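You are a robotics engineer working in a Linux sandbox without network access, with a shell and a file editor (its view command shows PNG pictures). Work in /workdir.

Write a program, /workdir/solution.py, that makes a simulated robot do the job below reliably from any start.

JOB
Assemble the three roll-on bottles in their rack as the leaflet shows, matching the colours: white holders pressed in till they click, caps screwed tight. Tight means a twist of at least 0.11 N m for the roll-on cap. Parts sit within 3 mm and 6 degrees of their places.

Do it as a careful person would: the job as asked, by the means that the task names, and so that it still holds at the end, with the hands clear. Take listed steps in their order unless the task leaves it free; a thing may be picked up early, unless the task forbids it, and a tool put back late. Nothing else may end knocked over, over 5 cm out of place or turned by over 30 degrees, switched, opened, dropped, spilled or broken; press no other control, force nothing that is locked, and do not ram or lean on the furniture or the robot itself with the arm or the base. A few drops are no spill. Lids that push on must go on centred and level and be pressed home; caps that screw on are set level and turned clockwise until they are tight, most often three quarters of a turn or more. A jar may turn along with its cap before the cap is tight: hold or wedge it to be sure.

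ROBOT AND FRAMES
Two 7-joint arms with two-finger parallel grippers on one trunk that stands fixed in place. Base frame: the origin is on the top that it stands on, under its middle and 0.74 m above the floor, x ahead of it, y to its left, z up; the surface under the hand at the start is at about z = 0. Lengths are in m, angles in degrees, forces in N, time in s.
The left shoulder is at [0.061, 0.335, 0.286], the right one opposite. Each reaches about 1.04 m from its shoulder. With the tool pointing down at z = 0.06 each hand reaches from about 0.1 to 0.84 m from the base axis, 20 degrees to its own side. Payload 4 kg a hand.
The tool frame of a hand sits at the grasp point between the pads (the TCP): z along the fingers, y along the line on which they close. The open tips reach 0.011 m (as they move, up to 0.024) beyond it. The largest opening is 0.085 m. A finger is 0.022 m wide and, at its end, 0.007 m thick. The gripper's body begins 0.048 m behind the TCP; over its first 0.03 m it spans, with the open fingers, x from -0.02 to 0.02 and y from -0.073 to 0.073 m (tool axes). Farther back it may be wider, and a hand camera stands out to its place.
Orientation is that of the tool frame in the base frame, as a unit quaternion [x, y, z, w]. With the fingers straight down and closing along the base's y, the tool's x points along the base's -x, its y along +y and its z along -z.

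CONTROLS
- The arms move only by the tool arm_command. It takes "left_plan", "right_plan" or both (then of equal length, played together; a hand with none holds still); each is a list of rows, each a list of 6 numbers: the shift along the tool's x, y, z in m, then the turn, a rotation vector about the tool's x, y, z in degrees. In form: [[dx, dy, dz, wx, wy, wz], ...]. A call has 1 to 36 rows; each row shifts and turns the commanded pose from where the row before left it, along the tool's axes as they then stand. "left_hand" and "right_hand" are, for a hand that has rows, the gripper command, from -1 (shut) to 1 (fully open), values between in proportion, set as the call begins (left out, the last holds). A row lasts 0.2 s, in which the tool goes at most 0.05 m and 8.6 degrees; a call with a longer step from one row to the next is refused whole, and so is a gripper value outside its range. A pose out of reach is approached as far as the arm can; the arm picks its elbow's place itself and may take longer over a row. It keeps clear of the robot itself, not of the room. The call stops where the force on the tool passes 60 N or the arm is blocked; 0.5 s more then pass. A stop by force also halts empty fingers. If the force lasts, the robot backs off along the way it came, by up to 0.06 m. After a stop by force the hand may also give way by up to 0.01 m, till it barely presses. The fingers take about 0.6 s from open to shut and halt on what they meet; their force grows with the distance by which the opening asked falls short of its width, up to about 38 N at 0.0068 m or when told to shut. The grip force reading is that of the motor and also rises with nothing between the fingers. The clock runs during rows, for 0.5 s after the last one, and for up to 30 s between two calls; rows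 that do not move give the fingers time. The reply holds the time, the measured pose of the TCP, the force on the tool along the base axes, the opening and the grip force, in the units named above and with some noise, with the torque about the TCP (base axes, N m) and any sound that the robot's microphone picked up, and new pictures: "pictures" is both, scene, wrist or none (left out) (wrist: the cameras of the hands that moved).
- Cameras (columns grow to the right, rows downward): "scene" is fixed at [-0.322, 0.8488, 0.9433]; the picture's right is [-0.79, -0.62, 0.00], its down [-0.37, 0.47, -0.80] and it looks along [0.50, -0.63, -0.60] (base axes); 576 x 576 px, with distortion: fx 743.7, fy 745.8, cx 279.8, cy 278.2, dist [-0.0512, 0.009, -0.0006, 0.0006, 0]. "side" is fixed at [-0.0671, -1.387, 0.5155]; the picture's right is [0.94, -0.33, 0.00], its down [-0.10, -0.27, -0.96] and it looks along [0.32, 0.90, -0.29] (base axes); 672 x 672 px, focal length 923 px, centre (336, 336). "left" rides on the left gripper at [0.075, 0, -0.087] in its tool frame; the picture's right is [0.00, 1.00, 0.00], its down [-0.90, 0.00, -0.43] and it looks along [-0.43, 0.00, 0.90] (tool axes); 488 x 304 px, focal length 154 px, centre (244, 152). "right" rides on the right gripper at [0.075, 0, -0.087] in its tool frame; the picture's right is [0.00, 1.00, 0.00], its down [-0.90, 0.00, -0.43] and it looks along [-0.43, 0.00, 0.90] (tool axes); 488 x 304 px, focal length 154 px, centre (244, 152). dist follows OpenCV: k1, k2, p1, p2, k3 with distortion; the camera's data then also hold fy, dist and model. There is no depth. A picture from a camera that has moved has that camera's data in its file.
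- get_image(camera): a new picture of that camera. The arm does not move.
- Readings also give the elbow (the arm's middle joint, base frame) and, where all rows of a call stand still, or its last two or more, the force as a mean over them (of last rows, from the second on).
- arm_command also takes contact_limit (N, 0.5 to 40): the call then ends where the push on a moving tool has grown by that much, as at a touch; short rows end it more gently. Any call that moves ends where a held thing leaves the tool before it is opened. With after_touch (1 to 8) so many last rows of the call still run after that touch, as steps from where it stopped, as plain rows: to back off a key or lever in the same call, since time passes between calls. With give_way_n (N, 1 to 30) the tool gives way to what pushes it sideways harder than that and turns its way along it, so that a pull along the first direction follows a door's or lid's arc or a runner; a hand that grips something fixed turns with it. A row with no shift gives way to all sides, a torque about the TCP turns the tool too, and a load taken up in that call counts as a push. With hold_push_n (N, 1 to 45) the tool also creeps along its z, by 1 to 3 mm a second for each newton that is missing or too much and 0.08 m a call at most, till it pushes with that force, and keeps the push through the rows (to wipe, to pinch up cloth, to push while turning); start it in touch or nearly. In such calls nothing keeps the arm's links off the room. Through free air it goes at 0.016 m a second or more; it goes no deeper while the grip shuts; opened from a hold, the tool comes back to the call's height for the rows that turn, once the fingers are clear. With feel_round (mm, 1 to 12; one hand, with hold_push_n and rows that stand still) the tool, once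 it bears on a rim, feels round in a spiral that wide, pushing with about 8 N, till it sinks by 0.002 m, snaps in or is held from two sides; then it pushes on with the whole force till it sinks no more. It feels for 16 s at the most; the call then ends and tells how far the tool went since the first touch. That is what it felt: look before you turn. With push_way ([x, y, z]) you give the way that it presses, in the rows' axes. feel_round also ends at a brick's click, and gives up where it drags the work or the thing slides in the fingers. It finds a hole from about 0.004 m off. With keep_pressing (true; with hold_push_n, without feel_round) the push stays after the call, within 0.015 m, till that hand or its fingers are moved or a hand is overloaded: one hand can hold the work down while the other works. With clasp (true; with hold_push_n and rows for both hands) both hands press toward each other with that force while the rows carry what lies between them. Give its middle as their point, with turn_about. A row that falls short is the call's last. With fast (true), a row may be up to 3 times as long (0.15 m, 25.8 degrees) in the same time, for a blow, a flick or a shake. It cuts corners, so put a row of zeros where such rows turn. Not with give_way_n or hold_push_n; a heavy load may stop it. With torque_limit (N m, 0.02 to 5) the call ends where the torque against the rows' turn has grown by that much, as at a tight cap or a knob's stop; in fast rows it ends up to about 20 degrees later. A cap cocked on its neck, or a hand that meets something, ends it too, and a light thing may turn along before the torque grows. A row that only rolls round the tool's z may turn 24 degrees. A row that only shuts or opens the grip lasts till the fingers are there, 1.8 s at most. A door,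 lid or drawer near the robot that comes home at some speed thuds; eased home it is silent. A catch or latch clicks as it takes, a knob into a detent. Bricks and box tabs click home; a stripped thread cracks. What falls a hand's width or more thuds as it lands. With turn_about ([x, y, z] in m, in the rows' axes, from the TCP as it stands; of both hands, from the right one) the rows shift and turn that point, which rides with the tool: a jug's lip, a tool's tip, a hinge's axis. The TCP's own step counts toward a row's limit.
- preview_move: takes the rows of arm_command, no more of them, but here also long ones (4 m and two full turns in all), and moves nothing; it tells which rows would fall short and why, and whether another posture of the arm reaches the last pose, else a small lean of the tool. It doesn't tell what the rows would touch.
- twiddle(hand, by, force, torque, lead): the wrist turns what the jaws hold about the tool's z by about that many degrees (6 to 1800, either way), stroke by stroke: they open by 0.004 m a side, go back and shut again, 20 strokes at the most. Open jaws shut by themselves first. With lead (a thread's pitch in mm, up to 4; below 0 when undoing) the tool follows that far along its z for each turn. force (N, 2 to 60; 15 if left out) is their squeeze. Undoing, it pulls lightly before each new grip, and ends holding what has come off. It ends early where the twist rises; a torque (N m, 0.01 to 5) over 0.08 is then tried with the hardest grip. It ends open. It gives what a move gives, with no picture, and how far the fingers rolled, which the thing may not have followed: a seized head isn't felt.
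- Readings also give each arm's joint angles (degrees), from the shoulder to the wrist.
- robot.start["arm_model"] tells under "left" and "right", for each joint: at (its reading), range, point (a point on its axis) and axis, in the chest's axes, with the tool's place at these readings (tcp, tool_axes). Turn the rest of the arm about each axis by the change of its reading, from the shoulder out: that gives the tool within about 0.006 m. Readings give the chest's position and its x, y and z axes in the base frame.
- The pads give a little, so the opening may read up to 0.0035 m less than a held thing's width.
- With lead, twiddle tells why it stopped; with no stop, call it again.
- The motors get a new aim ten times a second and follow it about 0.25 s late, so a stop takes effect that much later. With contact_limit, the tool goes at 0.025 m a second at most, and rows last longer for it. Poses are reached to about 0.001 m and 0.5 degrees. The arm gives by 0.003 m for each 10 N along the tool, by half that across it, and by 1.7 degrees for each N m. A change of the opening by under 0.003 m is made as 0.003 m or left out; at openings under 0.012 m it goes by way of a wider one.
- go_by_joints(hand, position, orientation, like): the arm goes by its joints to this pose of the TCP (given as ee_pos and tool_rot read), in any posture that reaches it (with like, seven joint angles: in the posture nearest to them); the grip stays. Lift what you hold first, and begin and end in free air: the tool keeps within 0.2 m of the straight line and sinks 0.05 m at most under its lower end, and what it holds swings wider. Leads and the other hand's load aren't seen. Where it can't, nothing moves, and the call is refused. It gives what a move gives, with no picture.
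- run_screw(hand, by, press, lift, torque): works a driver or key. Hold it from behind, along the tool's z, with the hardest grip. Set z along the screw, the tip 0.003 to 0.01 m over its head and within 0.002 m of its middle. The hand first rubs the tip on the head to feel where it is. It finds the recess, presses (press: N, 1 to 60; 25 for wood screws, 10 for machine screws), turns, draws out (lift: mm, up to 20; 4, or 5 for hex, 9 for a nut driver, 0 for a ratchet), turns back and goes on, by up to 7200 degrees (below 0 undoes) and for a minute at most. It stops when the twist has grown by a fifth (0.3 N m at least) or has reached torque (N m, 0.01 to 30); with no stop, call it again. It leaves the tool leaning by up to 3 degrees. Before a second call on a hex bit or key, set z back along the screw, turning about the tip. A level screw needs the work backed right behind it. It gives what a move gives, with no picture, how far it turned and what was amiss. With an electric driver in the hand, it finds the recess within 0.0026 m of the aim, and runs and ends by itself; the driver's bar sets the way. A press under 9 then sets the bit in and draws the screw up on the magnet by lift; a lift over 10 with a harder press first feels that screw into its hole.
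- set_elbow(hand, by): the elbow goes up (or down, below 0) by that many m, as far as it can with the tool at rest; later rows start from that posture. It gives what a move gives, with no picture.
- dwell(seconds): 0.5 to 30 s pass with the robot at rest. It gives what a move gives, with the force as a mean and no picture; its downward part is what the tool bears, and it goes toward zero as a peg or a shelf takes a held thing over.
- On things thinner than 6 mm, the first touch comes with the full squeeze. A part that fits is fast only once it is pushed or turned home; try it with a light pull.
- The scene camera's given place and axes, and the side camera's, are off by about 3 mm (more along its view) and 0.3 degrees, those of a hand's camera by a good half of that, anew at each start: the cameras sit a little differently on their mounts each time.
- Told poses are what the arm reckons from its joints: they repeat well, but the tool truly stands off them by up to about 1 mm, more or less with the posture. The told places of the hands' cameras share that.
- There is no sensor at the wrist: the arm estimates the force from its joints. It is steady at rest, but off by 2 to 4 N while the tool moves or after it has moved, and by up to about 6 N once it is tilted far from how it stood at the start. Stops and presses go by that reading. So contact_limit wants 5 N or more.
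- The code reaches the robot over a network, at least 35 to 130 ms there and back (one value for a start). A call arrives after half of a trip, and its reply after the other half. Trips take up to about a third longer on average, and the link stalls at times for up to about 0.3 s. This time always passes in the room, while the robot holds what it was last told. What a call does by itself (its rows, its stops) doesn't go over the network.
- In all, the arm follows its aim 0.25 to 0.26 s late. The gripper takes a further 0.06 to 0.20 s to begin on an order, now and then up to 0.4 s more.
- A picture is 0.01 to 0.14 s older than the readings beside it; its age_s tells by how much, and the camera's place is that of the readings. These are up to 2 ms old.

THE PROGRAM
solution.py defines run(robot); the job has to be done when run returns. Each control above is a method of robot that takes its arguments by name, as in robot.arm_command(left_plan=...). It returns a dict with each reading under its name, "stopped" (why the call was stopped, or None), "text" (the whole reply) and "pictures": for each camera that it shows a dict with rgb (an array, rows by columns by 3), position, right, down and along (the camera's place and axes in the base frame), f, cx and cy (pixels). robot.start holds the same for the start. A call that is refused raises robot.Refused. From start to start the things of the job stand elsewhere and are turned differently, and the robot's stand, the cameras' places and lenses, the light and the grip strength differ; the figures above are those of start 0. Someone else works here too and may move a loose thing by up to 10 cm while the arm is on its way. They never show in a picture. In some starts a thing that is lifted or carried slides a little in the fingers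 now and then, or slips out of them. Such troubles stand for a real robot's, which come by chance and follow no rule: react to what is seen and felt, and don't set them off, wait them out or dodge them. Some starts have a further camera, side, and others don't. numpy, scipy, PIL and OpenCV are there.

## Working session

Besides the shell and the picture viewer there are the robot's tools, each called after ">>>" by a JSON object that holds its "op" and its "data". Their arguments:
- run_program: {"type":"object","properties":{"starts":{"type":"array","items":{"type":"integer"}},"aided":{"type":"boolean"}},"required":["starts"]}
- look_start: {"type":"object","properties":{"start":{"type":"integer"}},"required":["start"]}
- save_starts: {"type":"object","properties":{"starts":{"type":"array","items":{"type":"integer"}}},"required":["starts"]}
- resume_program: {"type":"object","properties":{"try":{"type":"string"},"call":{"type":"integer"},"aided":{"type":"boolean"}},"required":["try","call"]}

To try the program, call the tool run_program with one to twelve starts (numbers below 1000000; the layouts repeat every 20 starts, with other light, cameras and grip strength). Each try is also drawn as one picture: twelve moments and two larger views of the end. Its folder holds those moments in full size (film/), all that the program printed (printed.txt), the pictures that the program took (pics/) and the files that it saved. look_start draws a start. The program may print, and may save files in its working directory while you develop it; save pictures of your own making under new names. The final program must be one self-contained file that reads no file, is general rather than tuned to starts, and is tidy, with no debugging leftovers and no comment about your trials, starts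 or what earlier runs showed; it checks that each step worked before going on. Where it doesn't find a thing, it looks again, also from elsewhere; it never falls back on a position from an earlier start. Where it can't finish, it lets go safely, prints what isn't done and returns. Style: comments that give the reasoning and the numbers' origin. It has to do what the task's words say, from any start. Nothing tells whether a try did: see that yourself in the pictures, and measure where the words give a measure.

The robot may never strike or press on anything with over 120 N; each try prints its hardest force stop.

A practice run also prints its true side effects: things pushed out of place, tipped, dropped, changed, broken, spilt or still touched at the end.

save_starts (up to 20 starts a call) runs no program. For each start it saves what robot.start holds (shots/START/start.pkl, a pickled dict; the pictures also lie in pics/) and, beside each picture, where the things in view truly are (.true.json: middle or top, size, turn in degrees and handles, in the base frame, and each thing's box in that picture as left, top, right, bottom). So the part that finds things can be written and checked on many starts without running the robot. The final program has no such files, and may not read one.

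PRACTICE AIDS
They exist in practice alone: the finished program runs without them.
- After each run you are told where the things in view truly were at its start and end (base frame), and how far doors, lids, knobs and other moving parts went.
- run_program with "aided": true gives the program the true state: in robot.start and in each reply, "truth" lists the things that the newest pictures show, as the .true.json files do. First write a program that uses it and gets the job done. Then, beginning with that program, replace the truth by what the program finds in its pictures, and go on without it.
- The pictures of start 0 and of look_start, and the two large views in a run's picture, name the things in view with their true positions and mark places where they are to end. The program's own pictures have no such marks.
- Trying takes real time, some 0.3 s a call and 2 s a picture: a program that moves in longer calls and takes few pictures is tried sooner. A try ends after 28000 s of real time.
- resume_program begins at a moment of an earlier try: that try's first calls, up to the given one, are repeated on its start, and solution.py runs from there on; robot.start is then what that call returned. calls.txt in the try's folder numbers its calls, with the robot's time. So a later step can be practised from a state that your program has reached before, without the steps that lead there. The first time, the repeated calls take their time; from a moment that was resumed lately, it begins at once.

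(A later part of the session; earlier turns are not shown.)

View /workdir/w/m_scene_0.png

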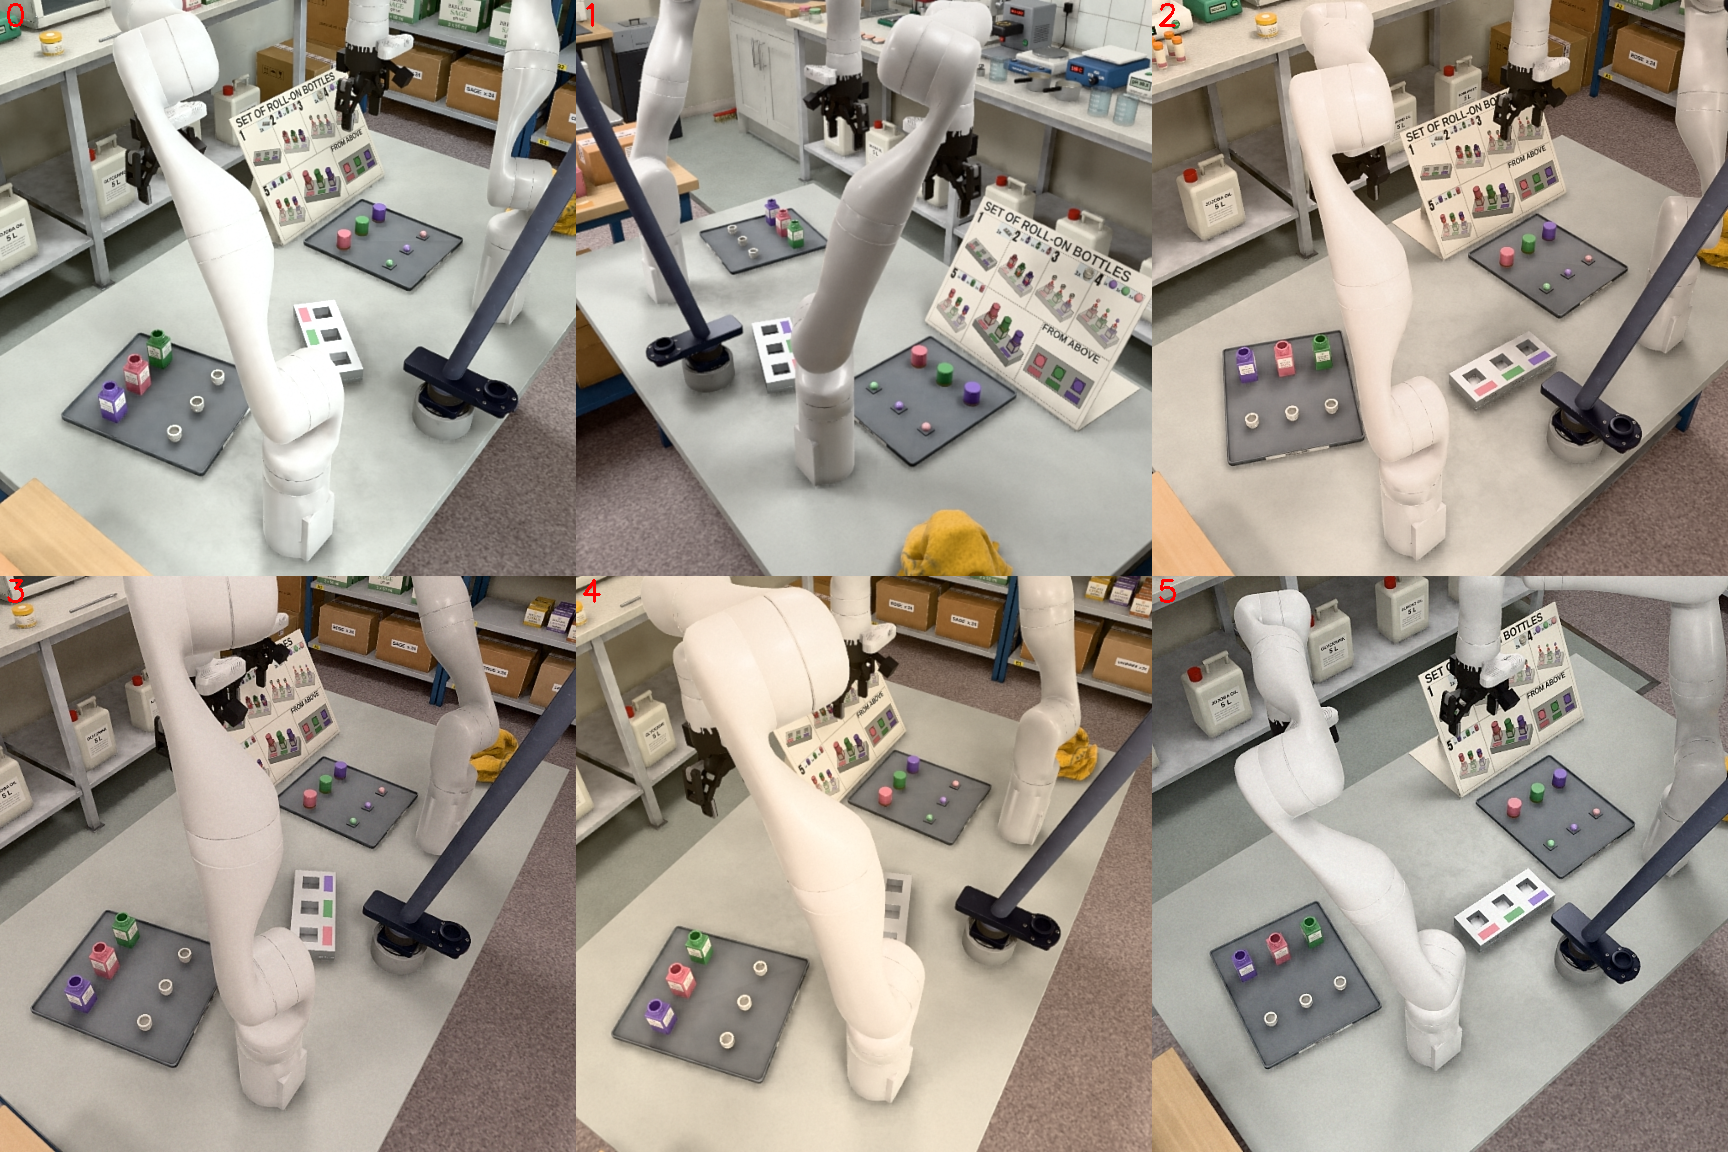

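View /workdir/w/m_right.png

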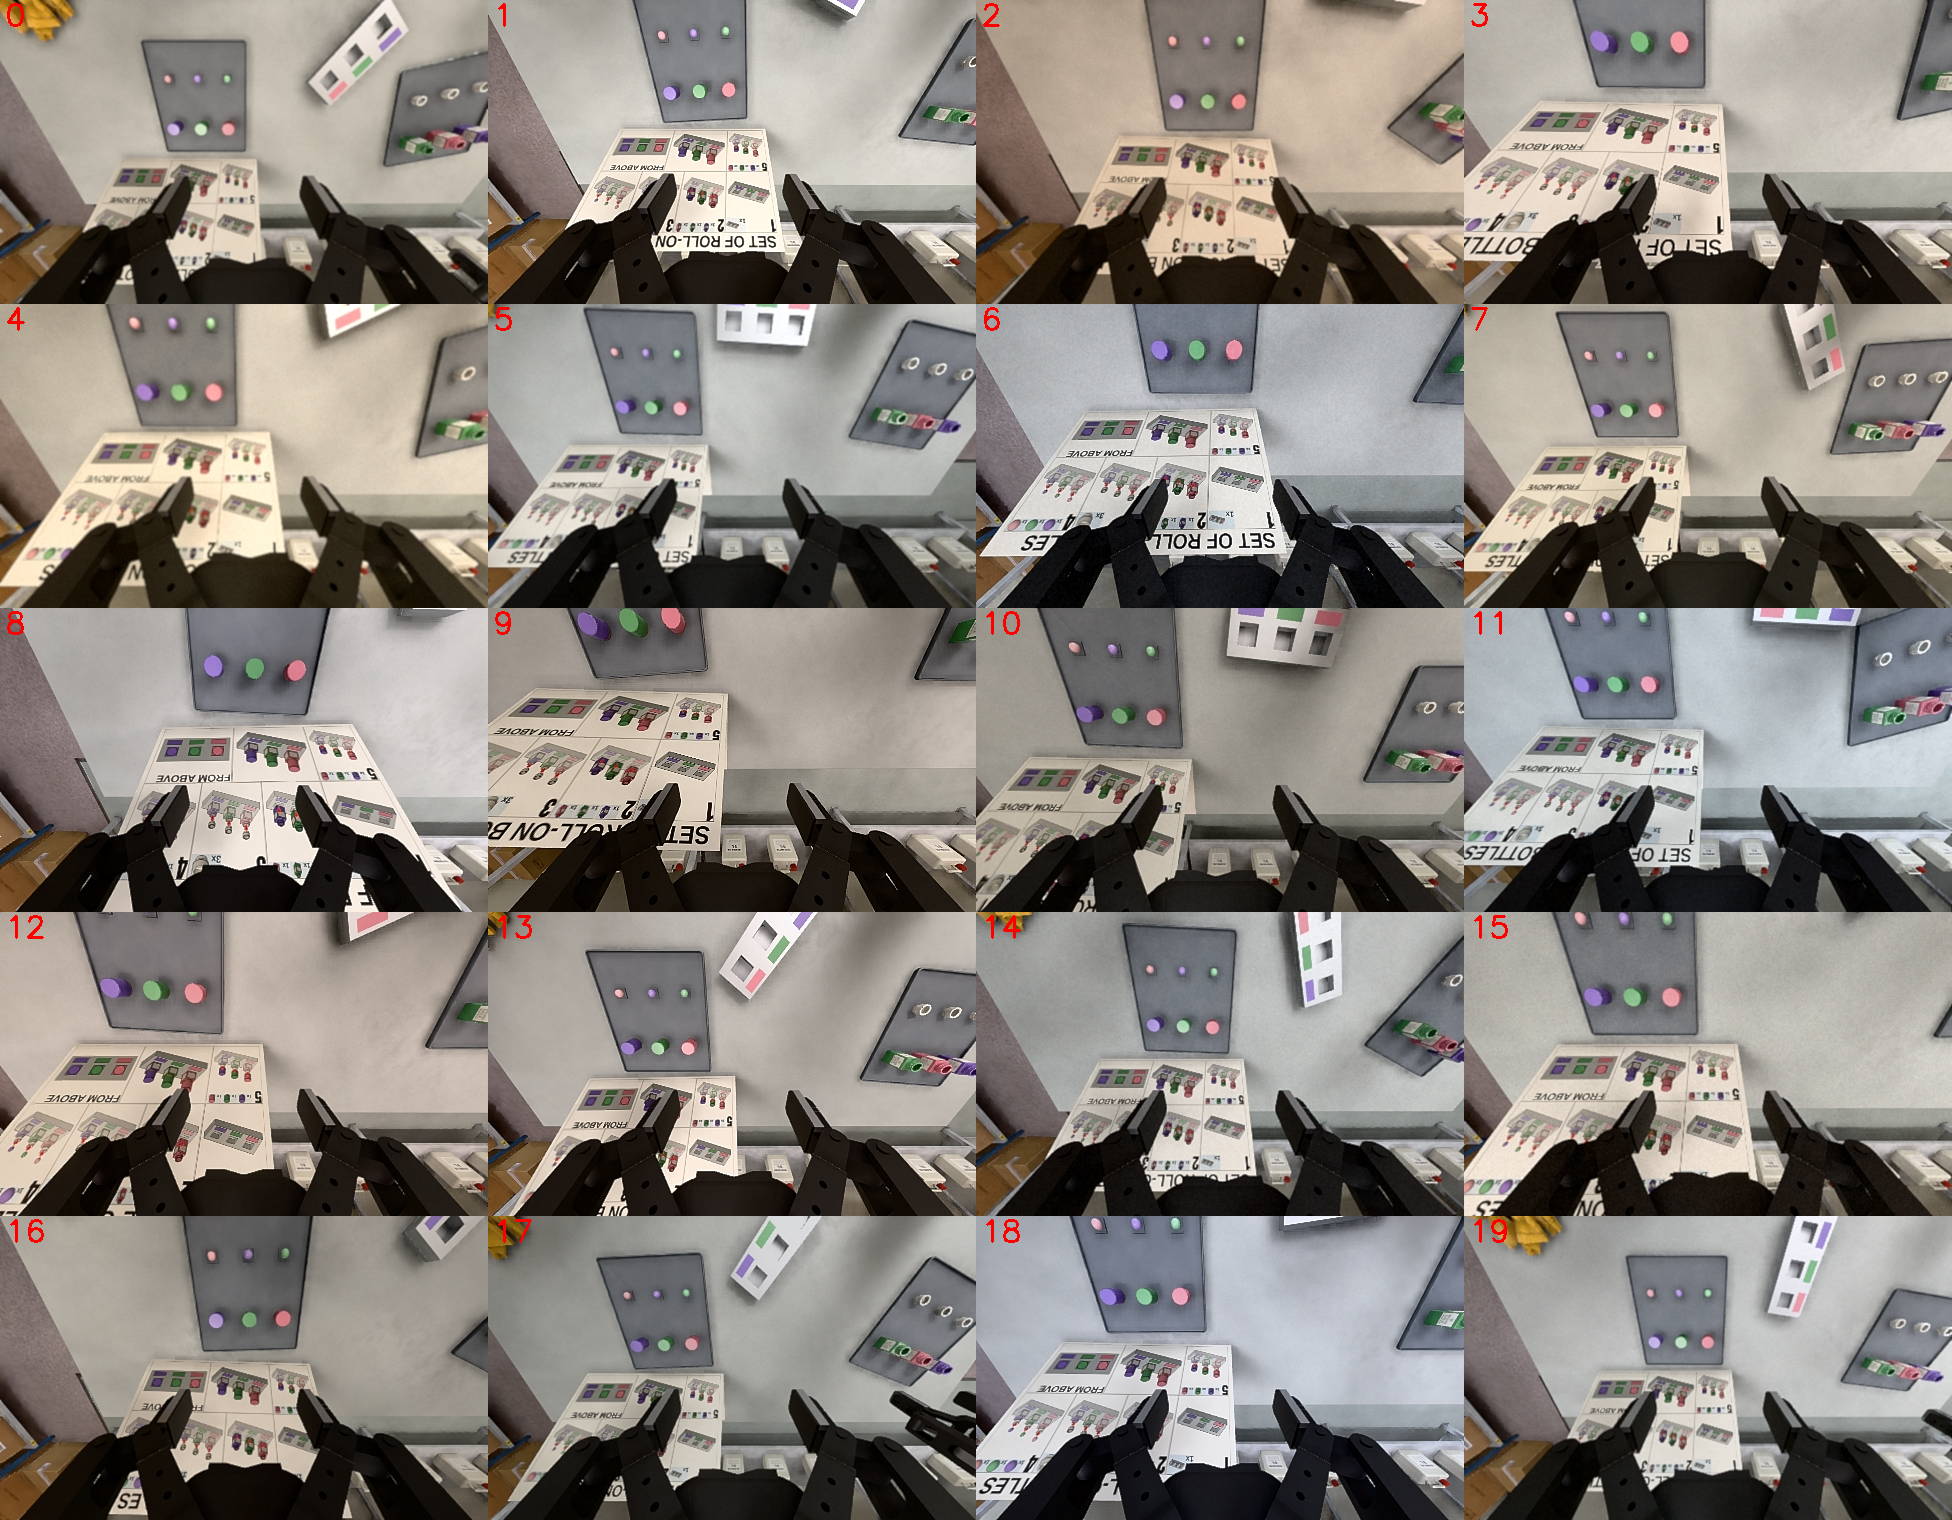

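View /workdir/w/m_scene_6.png

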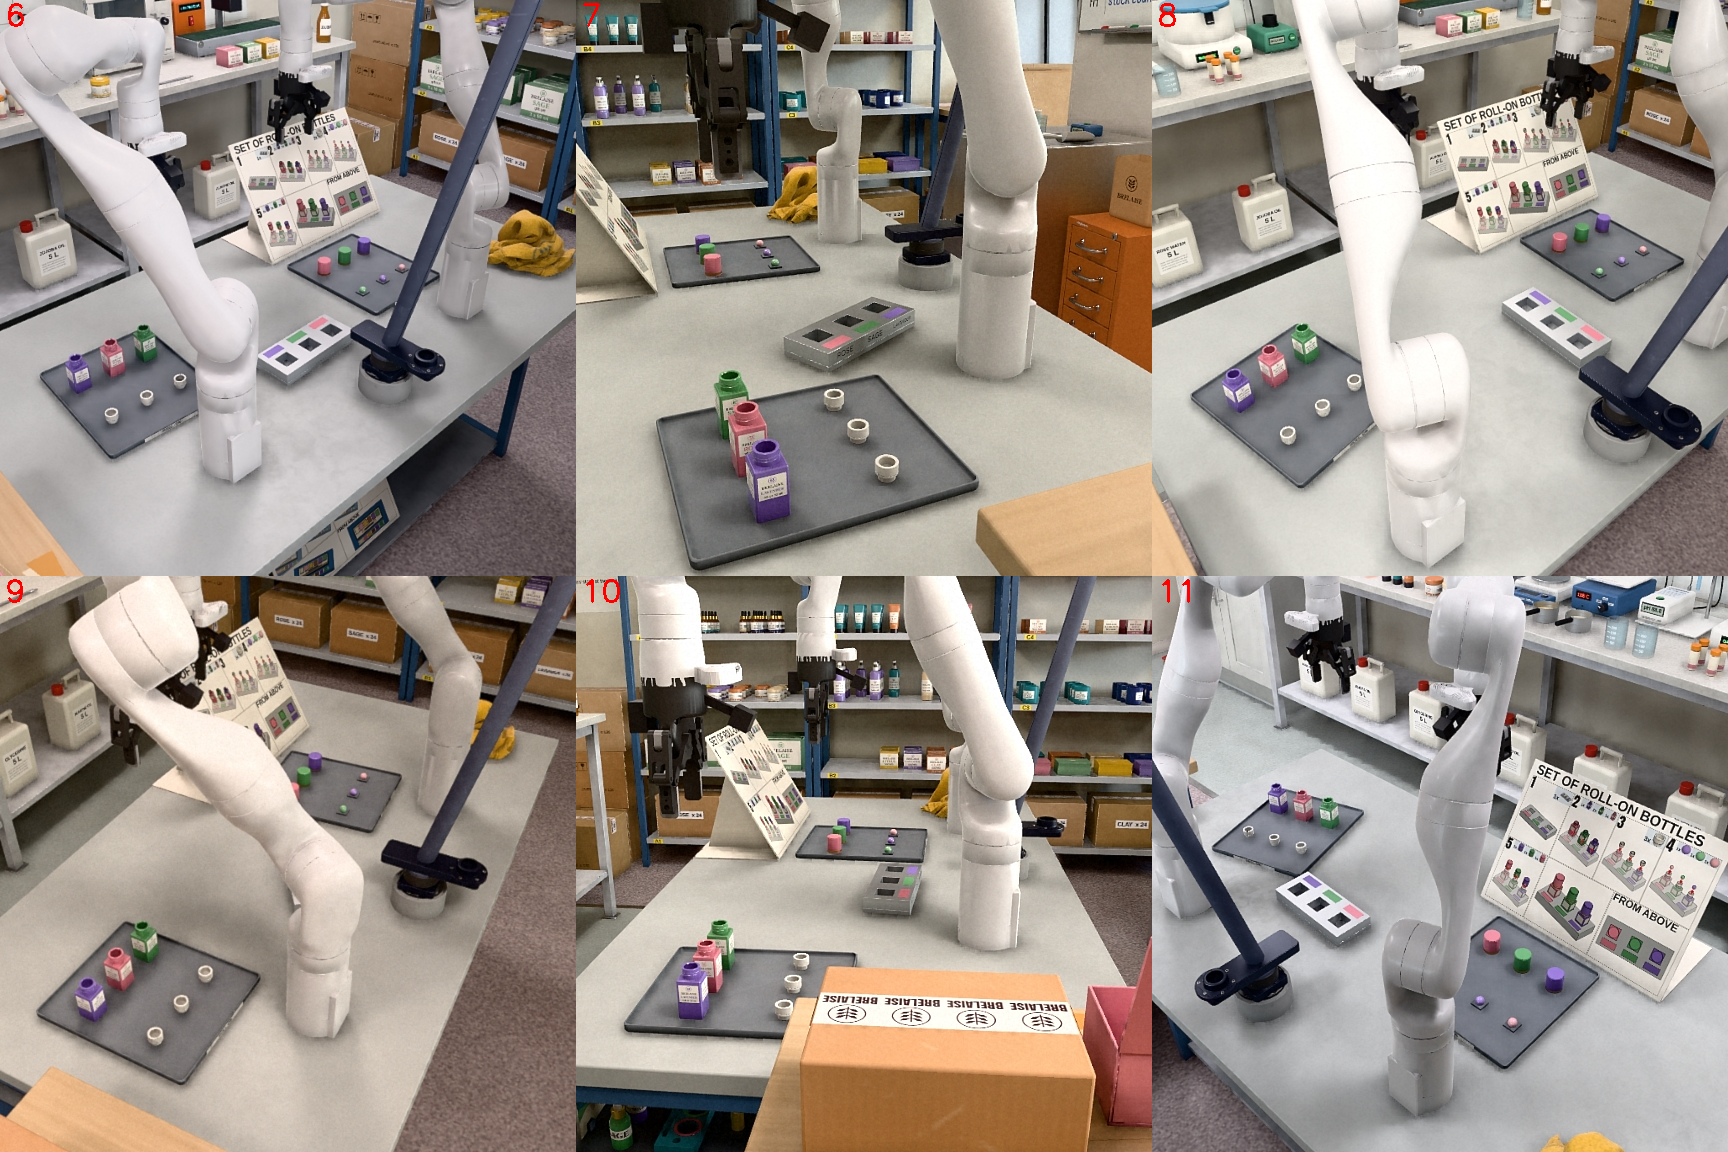

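View /workdir/w/m_side_0.png

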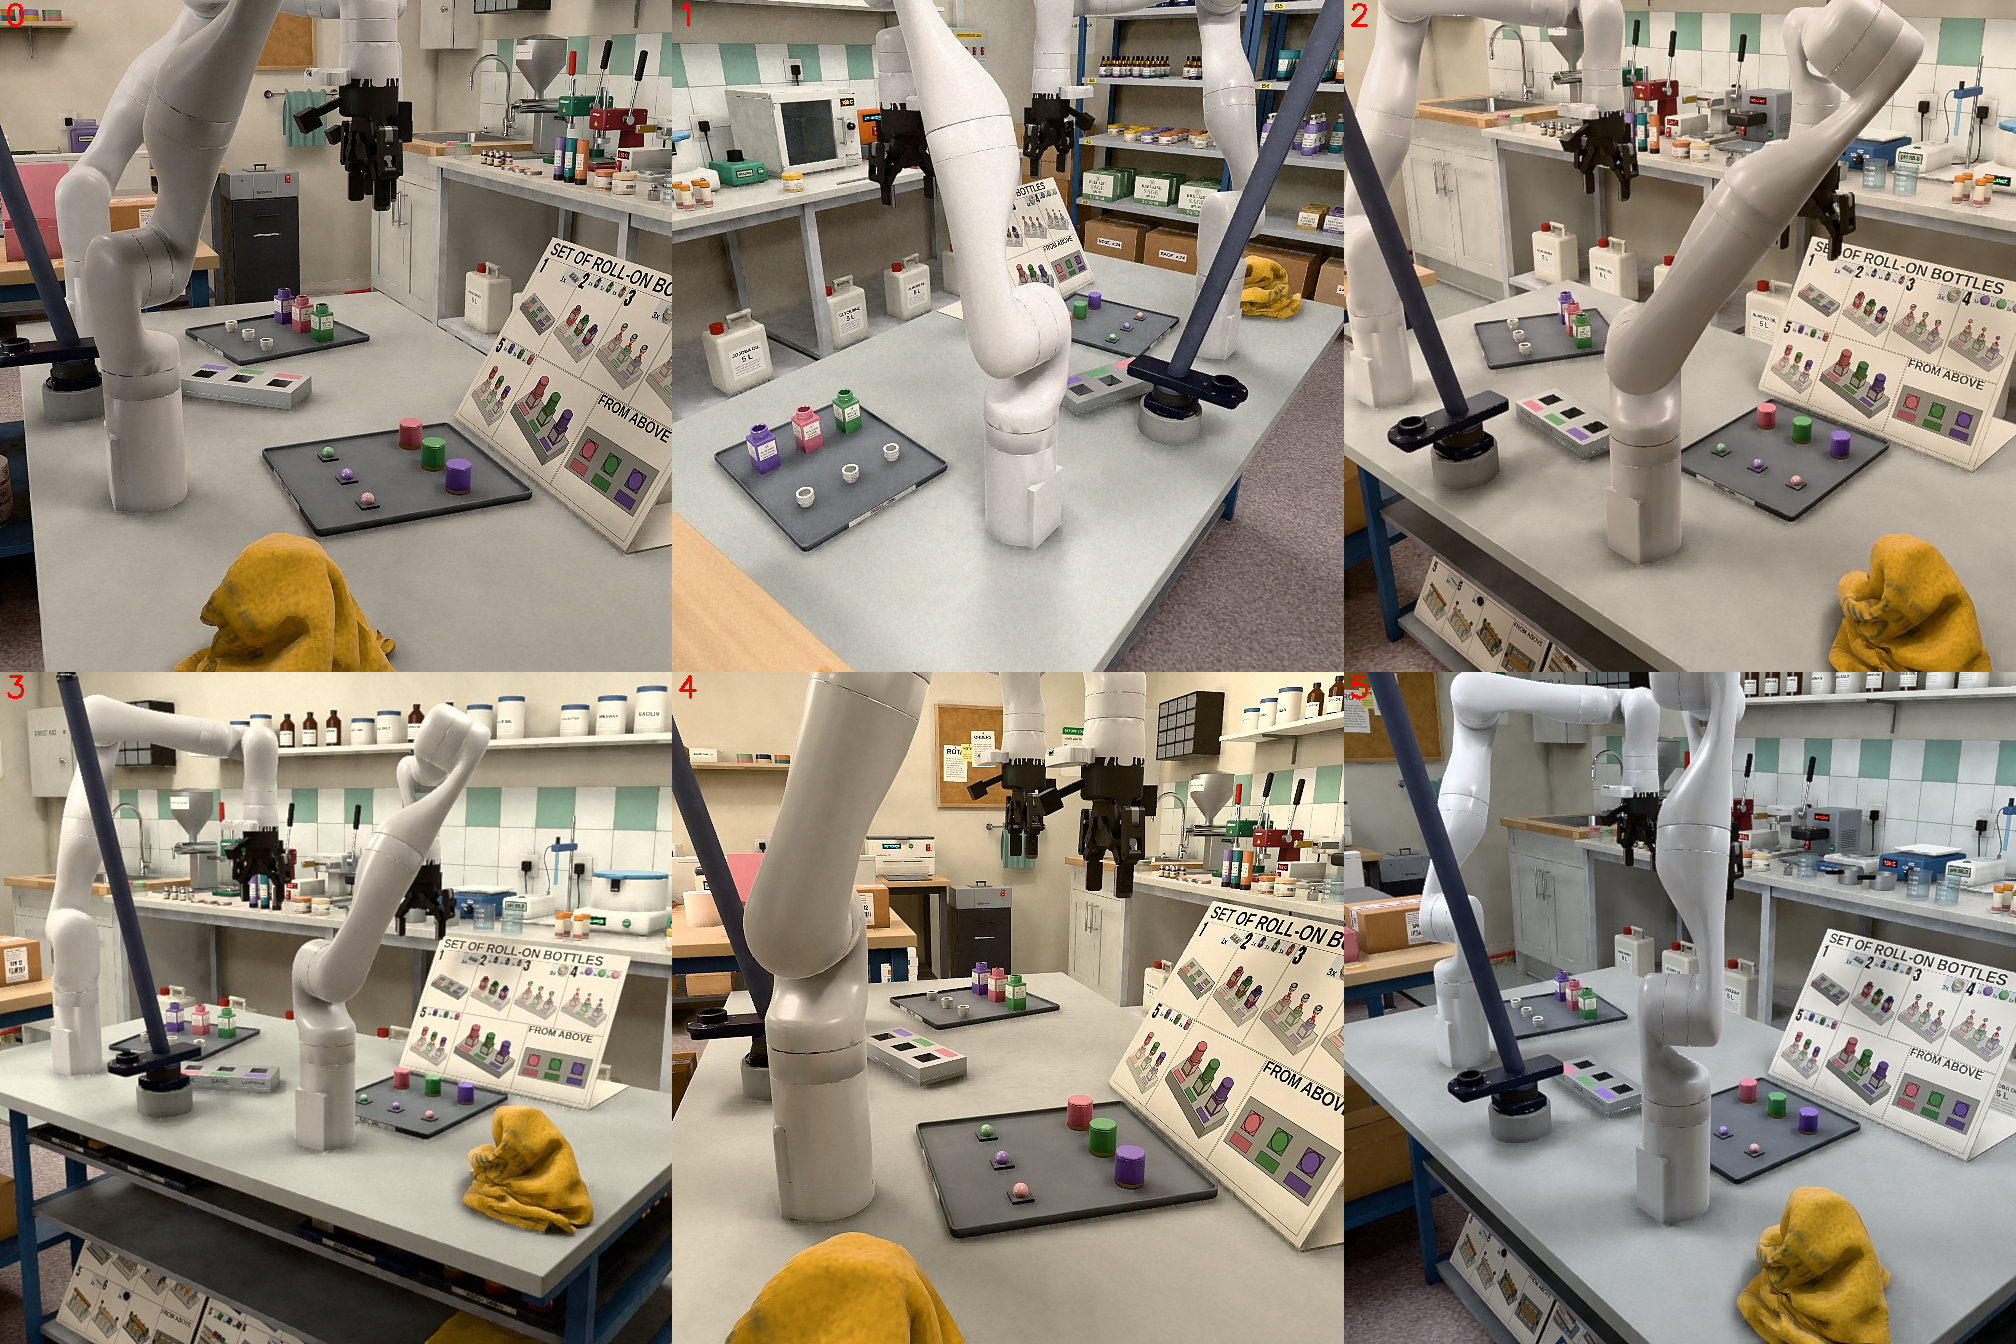

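```bash
cd /workdir; cat > w/z.py <<'E'
import pickle, numpy as np, cv2
from PIL import Image
a=pickle.load(open('shots/11/start.pkl','rb'))['pictures']['scene']['rgb'][175:430,325:576]
b=pickle.load(open('shots/2/start.pkl','rb'))['pictures']['side']['rgb'][230:485,405:672]
a=cv2.resize(a,None,fx=3.4,fy=3.4,interpolation=cv2.INTER_CUBIC);b=cv2.resize(b,None,fx=3.4,fy=3.4,interpolation=cv2.INTER_CUBIC)
Image.fromarray(np.hstack([a,b])).save('w/z.png')
E
python3 w/z.py
```

```text
(no output)
```

View /workdir/w/z.png

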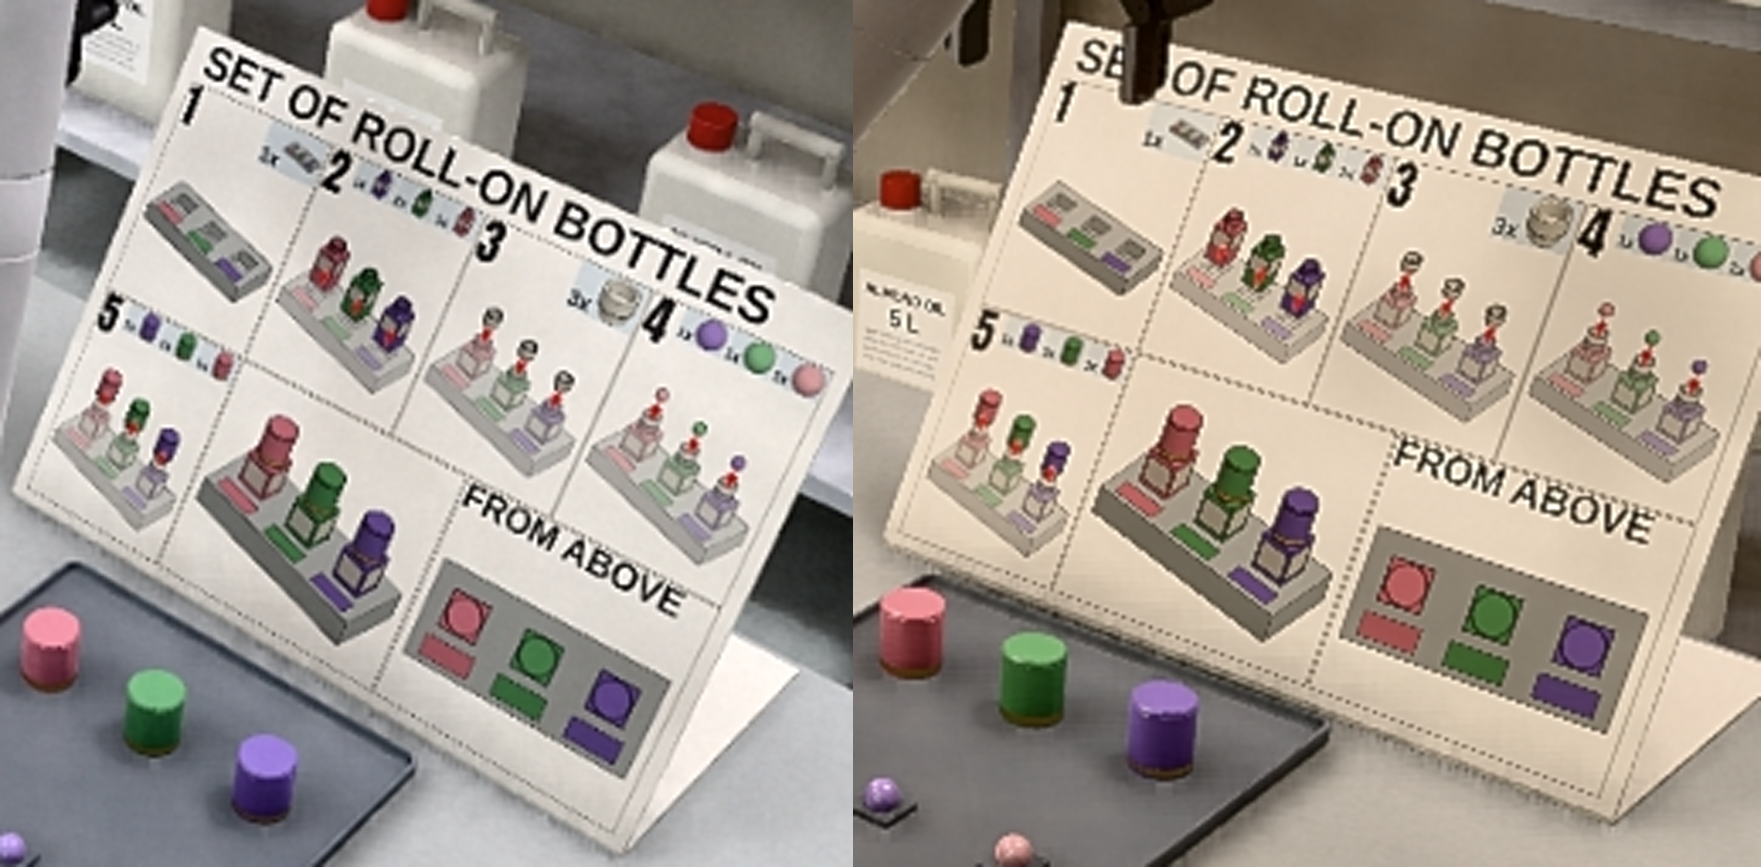

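```bash
cd /workdir; cat > w/base.py <<'E'
import numpy as np, pickle
from scipy.spatial.transform import Rotation as Rot
def down(yaw): return Rot.from_euler('z',yaw,degrees=True)*Rot.from_quat([0,1,0,0])
def wrap(a): return (a+180)%360-180
class H:
    def __init__(s,robot,side):
        s.r=robot; s.side=side; s.o=robot.start; s.shots=[]
    @property
    def p(s): return np.array(s.o[s.side+'_ee_pos'])
    @property
    def R(s): return Rot.from_quat(s.o[s.side+'_tool_rot'])
    @property
    def yaw(s):
        y=s.R.as_matrix()[:,1]; return np.degrees(np.arctan2(-y[0],y[1]))
    @property
    def q(s): return s.o[s.side+'_joint angles']
    def rows(s,p,yaw,step=0.045,dyaw=None):
        p0=s.p; R0=s.R; y0=s.yaw
        d=wrap(yaw-y0) if dyaw is None else dyaw
        if dyaw is None:
            sg=-1 if s.side=='left' else 1
            if abs(s.q[6]+sg*d)>170: d-=360*np.sign(d)
        n=max(1,int(np.ceil(np.linalg.norm(np.array(p)-p0)/step)),int(np.ceil(abs(d)/8.3)))
        out=[];pp=p0;RR=R0
        for k in range(1,n+1):
            pk=p0+(np.array(p)-p0)*k/n; Rk=down(y0+d*k/n)
            out.append(list(RR.inv().apply(pk-pp))+list((RR.inv()*Rk).as_rotvec(degrees=True)))
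            pp,RR=pk,Rk
        return [[float(v) for v in r] for r in out]
    def cmd(s,rows,grip=None,**k):
        a={s.side+'_plan':rows}
        if grip is not None: a[s.side+'_hand']=float(np.clip(grip/0.0425-1,-1,1))
        s.o=s.r.arm_command(**a,**k); return s.o
    def go(s,p,yaw,grip=None,step=0.045,**k):
        rows=s.rows(p,yaw,step)
        while len(rows)>36:
            s.cmd(rows[:30],grip); rows=rows[30:]
        s.cmd(rows,grip,**k)
        print(s.side,'go',np.round(p,4),round(yaw,1),'->',s.p,round(s.yaw,2),'q',s.q,'w',s.o[s.side+'_gripper_width'],'F',s.o[s.side+'_force'],s.o['stopped'])
        return s.o
    def shot(s,tag):
        o=s.r.get_image(camera=s.side)
        s.shots.append((tag,o,s.o))
        pickle.dump(s.shots,open(s.side+'.pkl','wb'))
        return o
E
cat w/base.py > solution.py; cat >> solution.py <<'E'
def run(robot):
    import os
    print(os.getcwd(), os.path.exists('/workdir/w/base.py'))
    T=robot.start['truth']; print(str(T)[:600])
    T=T['things'] if isinstance(T,dict) else T
    g=lambda n:[t for t in T if t['name']==n]
    L=H(robot,'left'); Rr=H(robot,'right')
    rack=g('capping rack')[0]; c=np.array(rack['centre'])
    b=np.array(g('roll-on bottle')[0]['centre']); h=np.array(g('ball holder')[1]['centre'])
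    L.go([b[0],b[1],0.2],13); print(L.o['text']); o=L.shot('b0'); print(o.keys(), o['text'])
    L.go([b[0],b[1],0.11],13); L.shot('b1')
    L.go([b[0]+0.06,b[1],0.11],13); L.shot('b2')
    L.go([h[0],h[1],0.12],13); 
    L.go([h[0],h[1],0.06],13); L.shot('h1')
    L.go([h[0]+0.06,h[1],0.03],13); L.shot('h2')
    L.go([h[0],h[1],0.15],13)
    L.go([c[0],c[1],0.15],140); L.shot('r0')
    print(robot.preview_move(left_plan=L.rows([0.11,0,0.05],0))) 
    print(robot.preview_move(left_plan=L.rows([0.12,0,0.05],90))['text']) 
    print(robot.preview_move(left_plan=L.rows([0.12,0,0.05],180))['text']) 
    L.go([c[0],c[1],0.07],140); L.shot('r1')
    L.go([c[0],c[1],0.07],50); L.shot('r2')
    L.go([c[0],c[1],0.07],230); L.shot('r3')
    L.go([c[0]-0.04,c[1]+0.04,0.06],140,grip=0.03); L.shot('r4')
    L.go([0.35,0.3,0.25],90,grip=0.0); L.shot('closed')
    Rr.o=L.o
    k=np.array(g('roll-on cap')[1]['centre']); a=np.array(g('roller ball')[2]['centre'])
    Rr.go([k[0],k[1],0.2],0);Rr.shot('c0')
    Rr.go([k[0],k[1],0.08],0);Rr.shot('c1')
    Rr.go([a[0],a[1],0.08],0);Rr.shot('a0')
    Rr.go([a[0],a[1],0.04],0);Rr.shot('a1')
    Rr.go([a[0]+0.06,a[1],0.07],0);Rr.shot('a2')
    Rr.go([a[0],a[1],0.15],0)
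    Rr.go([c[0],c[1],0.15],-40);Rr.shot('r0')
    Rr.go([c[0],c[1],0.07],-130);Rr.shot('r1')
    Rr.go([0.35,-0.3,0.25],-90)
E
```

```text
(no output)
```

>>> {"op": "run_program", "data": {"starts": [0], "aided": true}}

```text
start 0: the program ran to its end; ended at 44 s after 43 calls; force stops 0; side effects: none; picture: runs/002_start0/film.png
truly, at the start (base frame, m): capping rack middle [0.258, -0.022, 0.015], turned 140.0 degrees; roll-on bottle middle [0.451, 0.275, 0.04], turned -77.0 degrees; roller ball middle [0.3, -0.457, 0.013], turned -90.0 degrees; roll-on bottle middle [0.468, 0.205, 0.04], turned -77.0 degrees; roller ball middle [0.3, -0.313, 0.013], turned -90.0 degrees; roll-on bottle middle [0.435, 0.345, 0.04], turned -77.0 degrees; roller ball middle [0.3, -0.385, 0.013], turned -90.0 degrees; ball holder middle [0.318, 0.318, 0.015], turned -77.0 degrees; roll-on cap middle [0.42, -0.313, 0.023], turned -90.0 degrees; ball holder middle [0.334, 0.248, 0.015], turned -77.0 degrees; roll-on cap middle [0.42, -0.385, 0.023], turned -90.0 degrees; ball holder middle [0.351, 0.178, 0.015], turned -77.0 degrees; roll-on cap middle [0.42, -0.457, 0.023], turned -90.0 degrees; second roll-on tray middle [0.36, -0.385, 0.006], turned -90.0 degrees; first roll-on tray middle [0.393, 0.261, 0.006], turned -77.0 degrees; roll-on leaflet middle [0.621, -0.444, 0.133], turned -91.0 degrees
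truly, at the end (base frame, m): capping rack middle [0.258, -0.022, 0.015], turned 140.0 degrees; roll-on bottle middle [0.451, 0.275, 0.04], turned -77.0 degrees; roller ball middle [0.3, -0.457, 0.013], turned -90.0 degrees; roll-on bottle middle [0.468, 0.205, 0.04], turned -77.0 degrees; roller ball middle [0.3, -0.313, 0.013], turned -90.0 degrees; roll-on bottle middle [0.435, 0.345, 0.04], turned -77.0 degrees; roller ball middle [0.3, -0.385, 0.013], turned -90.0 degrees; ball holder middle [0.318, 0.318, 0.015], turned -77.0 degrees; roll-on cap middle [0.42, -0.313, 0.023], turned -90.0 degrees; ball holder middle [0.334, 0.248, 0.015], turned -77.0 degrees; roll-on cap middle [0.42, -0.385, 0.023], turned -90.0 degrees; ball holder middle [0.351, 0.178, 0.015], turned -77.0 degrees; roll-on cap middle [0.42, -0.457, 0.023], turned -90.0 degrees; first roll-on tray middle [0.393, 0.261, 0.006], turned -77.0 degrees; second roll-on tray middle [0.36, -0.385, 0.006], turned -90.0 degrees; roll-on leaflet middle [0.621, -0.444, 0.133], turned -91.0 degrees
7.0, 'tilt': 0, 'foot_top_z': [0.0, 0.012]}, {'name': 'second roll-on tray', 'centre': [0.36, -0.385, 0.006], 'size': [0.24, 0.28, 0.012], 'yaw': -90.0, 'tilt': 0, 'foot_top_z': [0.0, 0.012]}, {'name': 'roll-on leaflet', 'centre': [0.621, -0.444, 0.133], 'size': [0.42, 0.193, 0.265], 'yaw': -91.0, 'tilt': 0, 'foot_top_z': [0.0, 0.265]}], 'pictures': {}}
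every row is in reach
every row is in reach
left go [ 0.258 -0.022  0.07 ] 140 -> [ 0.2585 -0.0221  0.0701] 139.76 q [57.6, 32.9, -4.0, 113.0, 3.9, 34.1, -23.9] w 0.0853 F [-0.3, 0.8, 2.2] None
left go [ 0.258 -0.022  0.07 ] 50 -> [ 0.2584 -0.0217  0.0699] 50.05 q [40.2, 36.7, -29.1, 112.4, 28.2, 37.9, 42.8] w 0.0853 F [-2.1, 0.5, 0.6] None
left go [ 0.258 -0.022  0.07 ] 230 -> [ 0.2579 -0.0219  0.0703] -129.79 q [74.7, 33.5, 20.3, 113.8, -19.6, 35.9, -91.6] w 0.0853 F [0.1, 1.6, 1.9] None
left go [0.218 0.018 0.06 ] 140 -> [0.2179 0.0178 0.0602] 139.51 q [59.5, 30.1, -4.9, 123.4, 5.9, 26.9, -28.6] w 0.0296 F [0.1, -0.2, 2.2] None
left go [0.35 0.3  0.25] 90 -> [0.3496 0.3012 0.2503] 90.32 q [0.7, 1.9, -4.6, 115.8, -0.1, 62.3, 84.4] w 0.0 F [-0.5, 1.0, 1.6] None
right go [ 0.42  -0.385  0.2  ] 0 -> [ 0.4195 -0.385   0.1995] -0.11 q [115.2, -47.1, 87.7, 112.4, 48.7, 76.6, 136.4] w 0.0853 F [-0.2, 0.2, 0.6] None
right go [ 0.42  -0.385  0.08 ] 0 -> [ 0.42   -0.3837  0.0801] -0.11 q [122.3, -55.8, 103.1, 121.7, 64.8, 63.0, 126.1] w 0.0853 F [-1.5, -0.3, 1.3] None
right go [ 0.3   -0.385  0.08 ] 0 -> [ 0.2996 -0.3869  0.0805] 0.23 q [110.6, -49.5, 96.8, 142.3, 66.8, 55.3, 117.2] w 0.0853 F [0.0, -1.2, 0.8] None
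right go [ 0.3   -0.385  0.04 ] 0 -> [ 0.3006 -0.3847  0.0404] 0.23 q [116.7, -54.7, 106.1, 144.4, 79.0, 53.1, 108.0] w 0.0853 F [-1.4, -0.8, 0.6] None
right go [ 0.36  -0.385  0.07 ] 0 -> [ 0.3604 -0.3852  0.0701] -0.23 q [117.9, -53.4, 102.6, 132.5, 67.5, 58.0, 120.2] w 0.0853 F [-1.0, 0.2, 0.0] None
right go [ 0.3   -0.385  0.15 ] 0 -> [ 0.2992 -0.3849  0.1489] -0.23 q [101.0, -44.0, 80.4, 136.5, 50.2, 63.7, 127.8] w 0.0853 F [-0.9, -0.9, -0.3] None
right go [ 0.258 -0.022  0.15 ] -40 -> [ 0.2629 -0.0657  0.1517] -35.17 q [175.3, -47.9, 91.0, 122.4, 53.0, 67.8, 34.8] w 0.0853 F [-0.9, -0.5, 0.9] None
right go [ 0.258 -0.022  0.07 ] -130 -> [ 0.2638 -0.0657  0.1515] -36.25 q [175.5, -47.6, 91.5, 122.2, 52.9, 67.6, 34.2] w 0.0853 F [-1.6, -0.2, 1.7] None
right go [ 0.35 -0.3   0.25] -90 -> [ 0.3499 -0.3008  0.2498] -89.84 q [117.4, -42.8, 70.4, 117.7, 40.1, 81.6, 30.2] w 0.0853 F [-1.5, -0.3, 0.6] None
```

```bash
cd /workdir; ls runs/002_start0 runs/002_start0/pics; cut -c1-420 runs/002_start0/printed.txt | head -50; cat runs/002_start0/calls.txt | cut -c1-160| tail -12
```

```text
runs/002_start0:
calls.txt
film
film.png
left.pkl
pics
printed.txt
right.pkl
solution.py

runs/002_start0/pics:
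000_left.json
000_left.png
000_right.json
000_right.png
000_scene.json
000_scene.png
000_side.json
000_side.png
002_left.json
002_left.png
004_left.json
004_left.png
007_left.json
007_left.png
010_left.json
010_left.png
013_left.json
013_left.png
017_left.json
017_left.png
022_left.json
022_left.png
024_left.json
024_left.png
027_left.json
027_left.png
029_left.json
029_left.png
032_left.json
032_left.png
034_right.json
034_right.png
036_right.json
036_right.png
038_right.json
038_right.png
041_right.json
041_right.png
043_right.json
043_right.png
047_right.json
047_right.png
049_right.json
049_right.png
/workdir/runs/002_start0 True
[{'name': 'capping rack', 'centre': [0.258, -0.022, 0.015], 'size': [0.2, 0.084, 0.03], 'yaw': 140.0, 'tilt': 0, 'foot_top_z': [0.0, 0.03]}, {'name': 'roll-on bottle', 'centre': [0.451, 0.275, 0.04], 'size': [0.032, 0.032, 0.069], 'yaw': -77.0, 'tilt': 0, 'foot_top_z': [0.005, 0.074]}, {'name': 'roller ball', 'centre': [0.3, -0.457, 0.013], 'size': [0.016, 0.016, 0.016], 'yaw': -90.0, 'tilt': 0, 'foot_top_z': [0.005,
left go [0.451 0.275 0.2  ] 13 -> [0.4513 0.2745 0.2002] 12.97 q [-11.5, 20.8, -25.8, 104.6, 10.6, 56.9, 148.4] w 0.0853 F [-1.3, 0.4, 1.7] None
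t: 2.4
left_ee_pos: [0.4513, 0.2745, 0.2002]
left_tool_rot: [-0.113, 0.994, 0.0, 0.001]
left_force: [-1.3, 0.4, 1.7]
left_torque: [0.17, -0.27, 0.05]
left_gripper_width: 0.0853
left_grip_force: 0.0
left_joint angles: [-11.5, 20.8, -25.8, 104.6, 10.6, 56.9, 148.4]
left_elbow: [0.202, 0.365, 0.6799]
right_ee_pos: [0.372, -0.271, 0.3454]
right_tool_rot: [0.001, 1.0, 0.0, 0.001]
right_force: [0.2, -0.1, 0.1]
right_torque: [0.0, 0.03, 0.01]
right_gripper_width: 0.0853
right_grip_force: 0.1
right_joint angles: [118.0, -30.6, 72.3, 100.1, 29.0, 90.0, 131.6]
right_elbow: [0.167, -0.51, 0.6509]
left joints allow a turn about the tool's z of: [90.0, -360.0]
chest position: [-0.0001, 0.0001, 0.2858]
chest axes: [[1.0, 0.0, 0.0], [0.0, 1.0, 0.0], [0.0, 0.0, 1.0]]
dict_keys(['stopped', 'text', 'taken', 'truth', 'pictures']) taken
left go [0.451 0.275 0.11 ] 13 -> [0.4507 0.2767 0.1099] 12.97 q [-8.9, 29.5, -22.8, 112.0, 16.6, 41.7, 143.3] w 0.0853 F [-1.0, 0.6, 1.3] None
left go [0.511 0.275 0.11 ] 13 -> [0.5114 0.2748 0.11  ] 12.97 q [-7.2, 35.3, -21.0, 100.2, 16.1, 47.8, 145.8] w 0.0853 F [-1.4, 0.0, 1.9] None
left go [0.334 0.248 0.12 ] 13 -> [0.3342 0.2465 0.1188] 13.1 q [-4.6, 17.6, -25.9, 130.7, 13.9, 33.7, 135.0] w 0.0853 F [-1.0, 0.3, 1.6] None
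left go [0.334 0.248 0.06 ] 13 -> [0.3339 0.2483 0.0598] 13.1 q [3.3, 26.9, -16.8, 134.4, 20.8, 21.2, 129.0] w 0.0853 F [-1.0, 1.0, 1.0] None
left go [0.394 0.248 0.03 ] 13 -> [0.3934 0.2475 0.0311] 13.1 q [3.1, 35.0, -14.6, 125.6, 23.7, 21.8, 129.5] w 0.0853 F [-1.0, 1.0, 1.5] None
left go [0.334 0.248 0.15 ] 13 -> [0.3349 0.2497 0.1488] 12.74 q [-9.3, 13.8, -29.7, 127.5, 10.2, 41.0, 139.8] w 0.0853 F [-1.4, 0.6, 0.8] None
left go [ 0.258 -0.022  0.15 ] 140 -> [ 0.2576 -0.0225  0.1505] 140.23 q [57.1, 24.2, -4.7, 107.7, 2.5, 48.4, -23.2] w 0.0853 F [0.0, 0.8, 2.2] None
{'stopped': None, 'text': 'every row is in reach', 'every row is in reach': '', 'truth': [{'name': 'capping rack', 'centre': [0.258, -0.022, 0.015], 'size': [0.2, 0.084, 0.03], 'yaw': 140.0, 'tilt': 0, 'foot_top_z': [0.0, 0.03]}, {'name': 'roll-on bottle', 'centre': [0.451, 0.275, 0.04], 'size': [0.032, 0.032, 0.069], 'yaw': -77.0, 'tilt': 0, 'foot_top_z': [0.005, 0.074]}, {'name': 'roller ball', 'centre': [0.3, -0.4
every row is in reach
every row is in reach
left go [ 0.258 -0.022  0.07 ] 140 -> [ 0.2585 -0.0221  0.0701] 139.76 q [57.6, 32.9, -4.0, 113.0, 3.9, 34.1, -23.9] w 0.0853 F [-0.3, 0.8, 2.2] None
left go [ 0.258 -0.022  0.07 ] 50 -> [ 0.2584 -0.0217  0.0699] 50.05 q [40.2, 36.7, -29.1, 112.4, 28.2, 37.9, 42.8] w 0.0853 F [-2.1, 0.5, 0.6] None
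left go [ 0.258 -0.022  0.07 ] 230 -> [ 0.2579 -0.0219  0.0703] -129.79 q [74.7, 33.5, 20.3, 113.8, -19.6, 35.9, -91.6] w 0.0853 F [0.1, 1.6, 1.9] None
left go [0.218 0.018 0.06 ] 140 -> [0.2179 0.0178 0.0602] 139.51 q [59.5, 30.1, -4.9, 123.4, 5.9, 26.9, -28.6] w 0.0296 F [0.1, -0.2, 2.2] None
left go [0.35 0.3  0.25] 90 -> [0.3496 0.3012 0.2503] 90.32 q [0.7, 1.9, -4.6, 115.8, -0.1, 62.3, 84.4] w 0.0 F [-0.5, 1.0, 1.6] None
right go [ 0.42  -0.385  0.2  ] 0 -> [ 0.4195 -0.385   0.1995] -0.11 q [115.2, -47.1, 87.7, 112.4, 48.7, 76.6, 136.4] w 0.0853 F [-0.2, 0.2, 0.6] None
right go [ 0.42  -0.385  0.08 ] 0 -> [ 0.42   -0.3837  0.0801] -0.11 q [122.3, -55.8, 103.1, 121.7, 64.8, 63.0, 126.1] w 0.0853 F [-1.5, -0.3, 1.3] None
right go [ 0.3   -0.385  0.08 ] 0 -> [ 0.2996 -0.3869  0.0805] 0.23 q [110.6, -49.5, 96.8, 142.3, 66.8, 55.3, 117.2] w 0.0853 F [0.0, -1.2, 0.8] None
right go [ 0.3   -0.385  0.04 ] 0 -> [ 0.3006 -0.3847  0.0404] 0.23 q [116.7, -54.7, 106.1, 144.4, 79.0, 53.1, 108.0] w 0.0853 F [-1.4, -0.8, 0.6] None
right go [ 0.36  -0.385  0.07 ] 0 -> [ 0.3604 -0.3852  0.0701] -0.23 q [117.9, -53.4, 102.6, 132.5, 67.5, 58.0, 120.2] w 0.0853 F [-1.0, 0.2, 0.0] None
right go [ 0.3   -0.385  0.15 ] 0 -> [ 0.2992 -0.3849  0.1489] -0.23 q [101.0, -44.0, 80.4, 136.5, 50.2, 63.7, 127.8] w 0.0853 F [-0.9, -0.9, -0.3] None
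right go [ 0.258 -0.022  0.15 ] -40 -> [ 0.2629 -0.0657  0.1517] -35.17 q [175.3, -47.9, 91.0, 122.4, 53.0, 67.8, 34.8] w 0.0853 F [-0.9, -0.5, 0.9] None
right go [ 0.258 -0.022  0.07 ] -130 -> [ 0.2638 -0.0657  0.1515] -36.25 q [175.5, -47.6, 91.5, 122.2, 52.9, 67.6, 34.2] w 0.0853 F [-1.6, -0.2, 1.7] None
right go [ 0.35 -0.3   0.25] -90 -> [ 0.3499 -0.3008  0.2498] -89.84 q [117.4, -42.8, 70.4, 117.7, 40.1, 81.6, 30.2] w 0.0853 F [-1.5, -0.3, 0.6] None
32 35.5 s arm_command
33 35.6 s get_image
34 36.5 s arm_command
35 36.5 s get_image
36 37.5 s arm_command
37 37.5 s get_image
38 38.7 s arm_command
39 41.6 s arm_command
40 41.7 s get_image
41 42.4 s arm_command
42 42.5 s get_image
43 44.5 s arm_command
```

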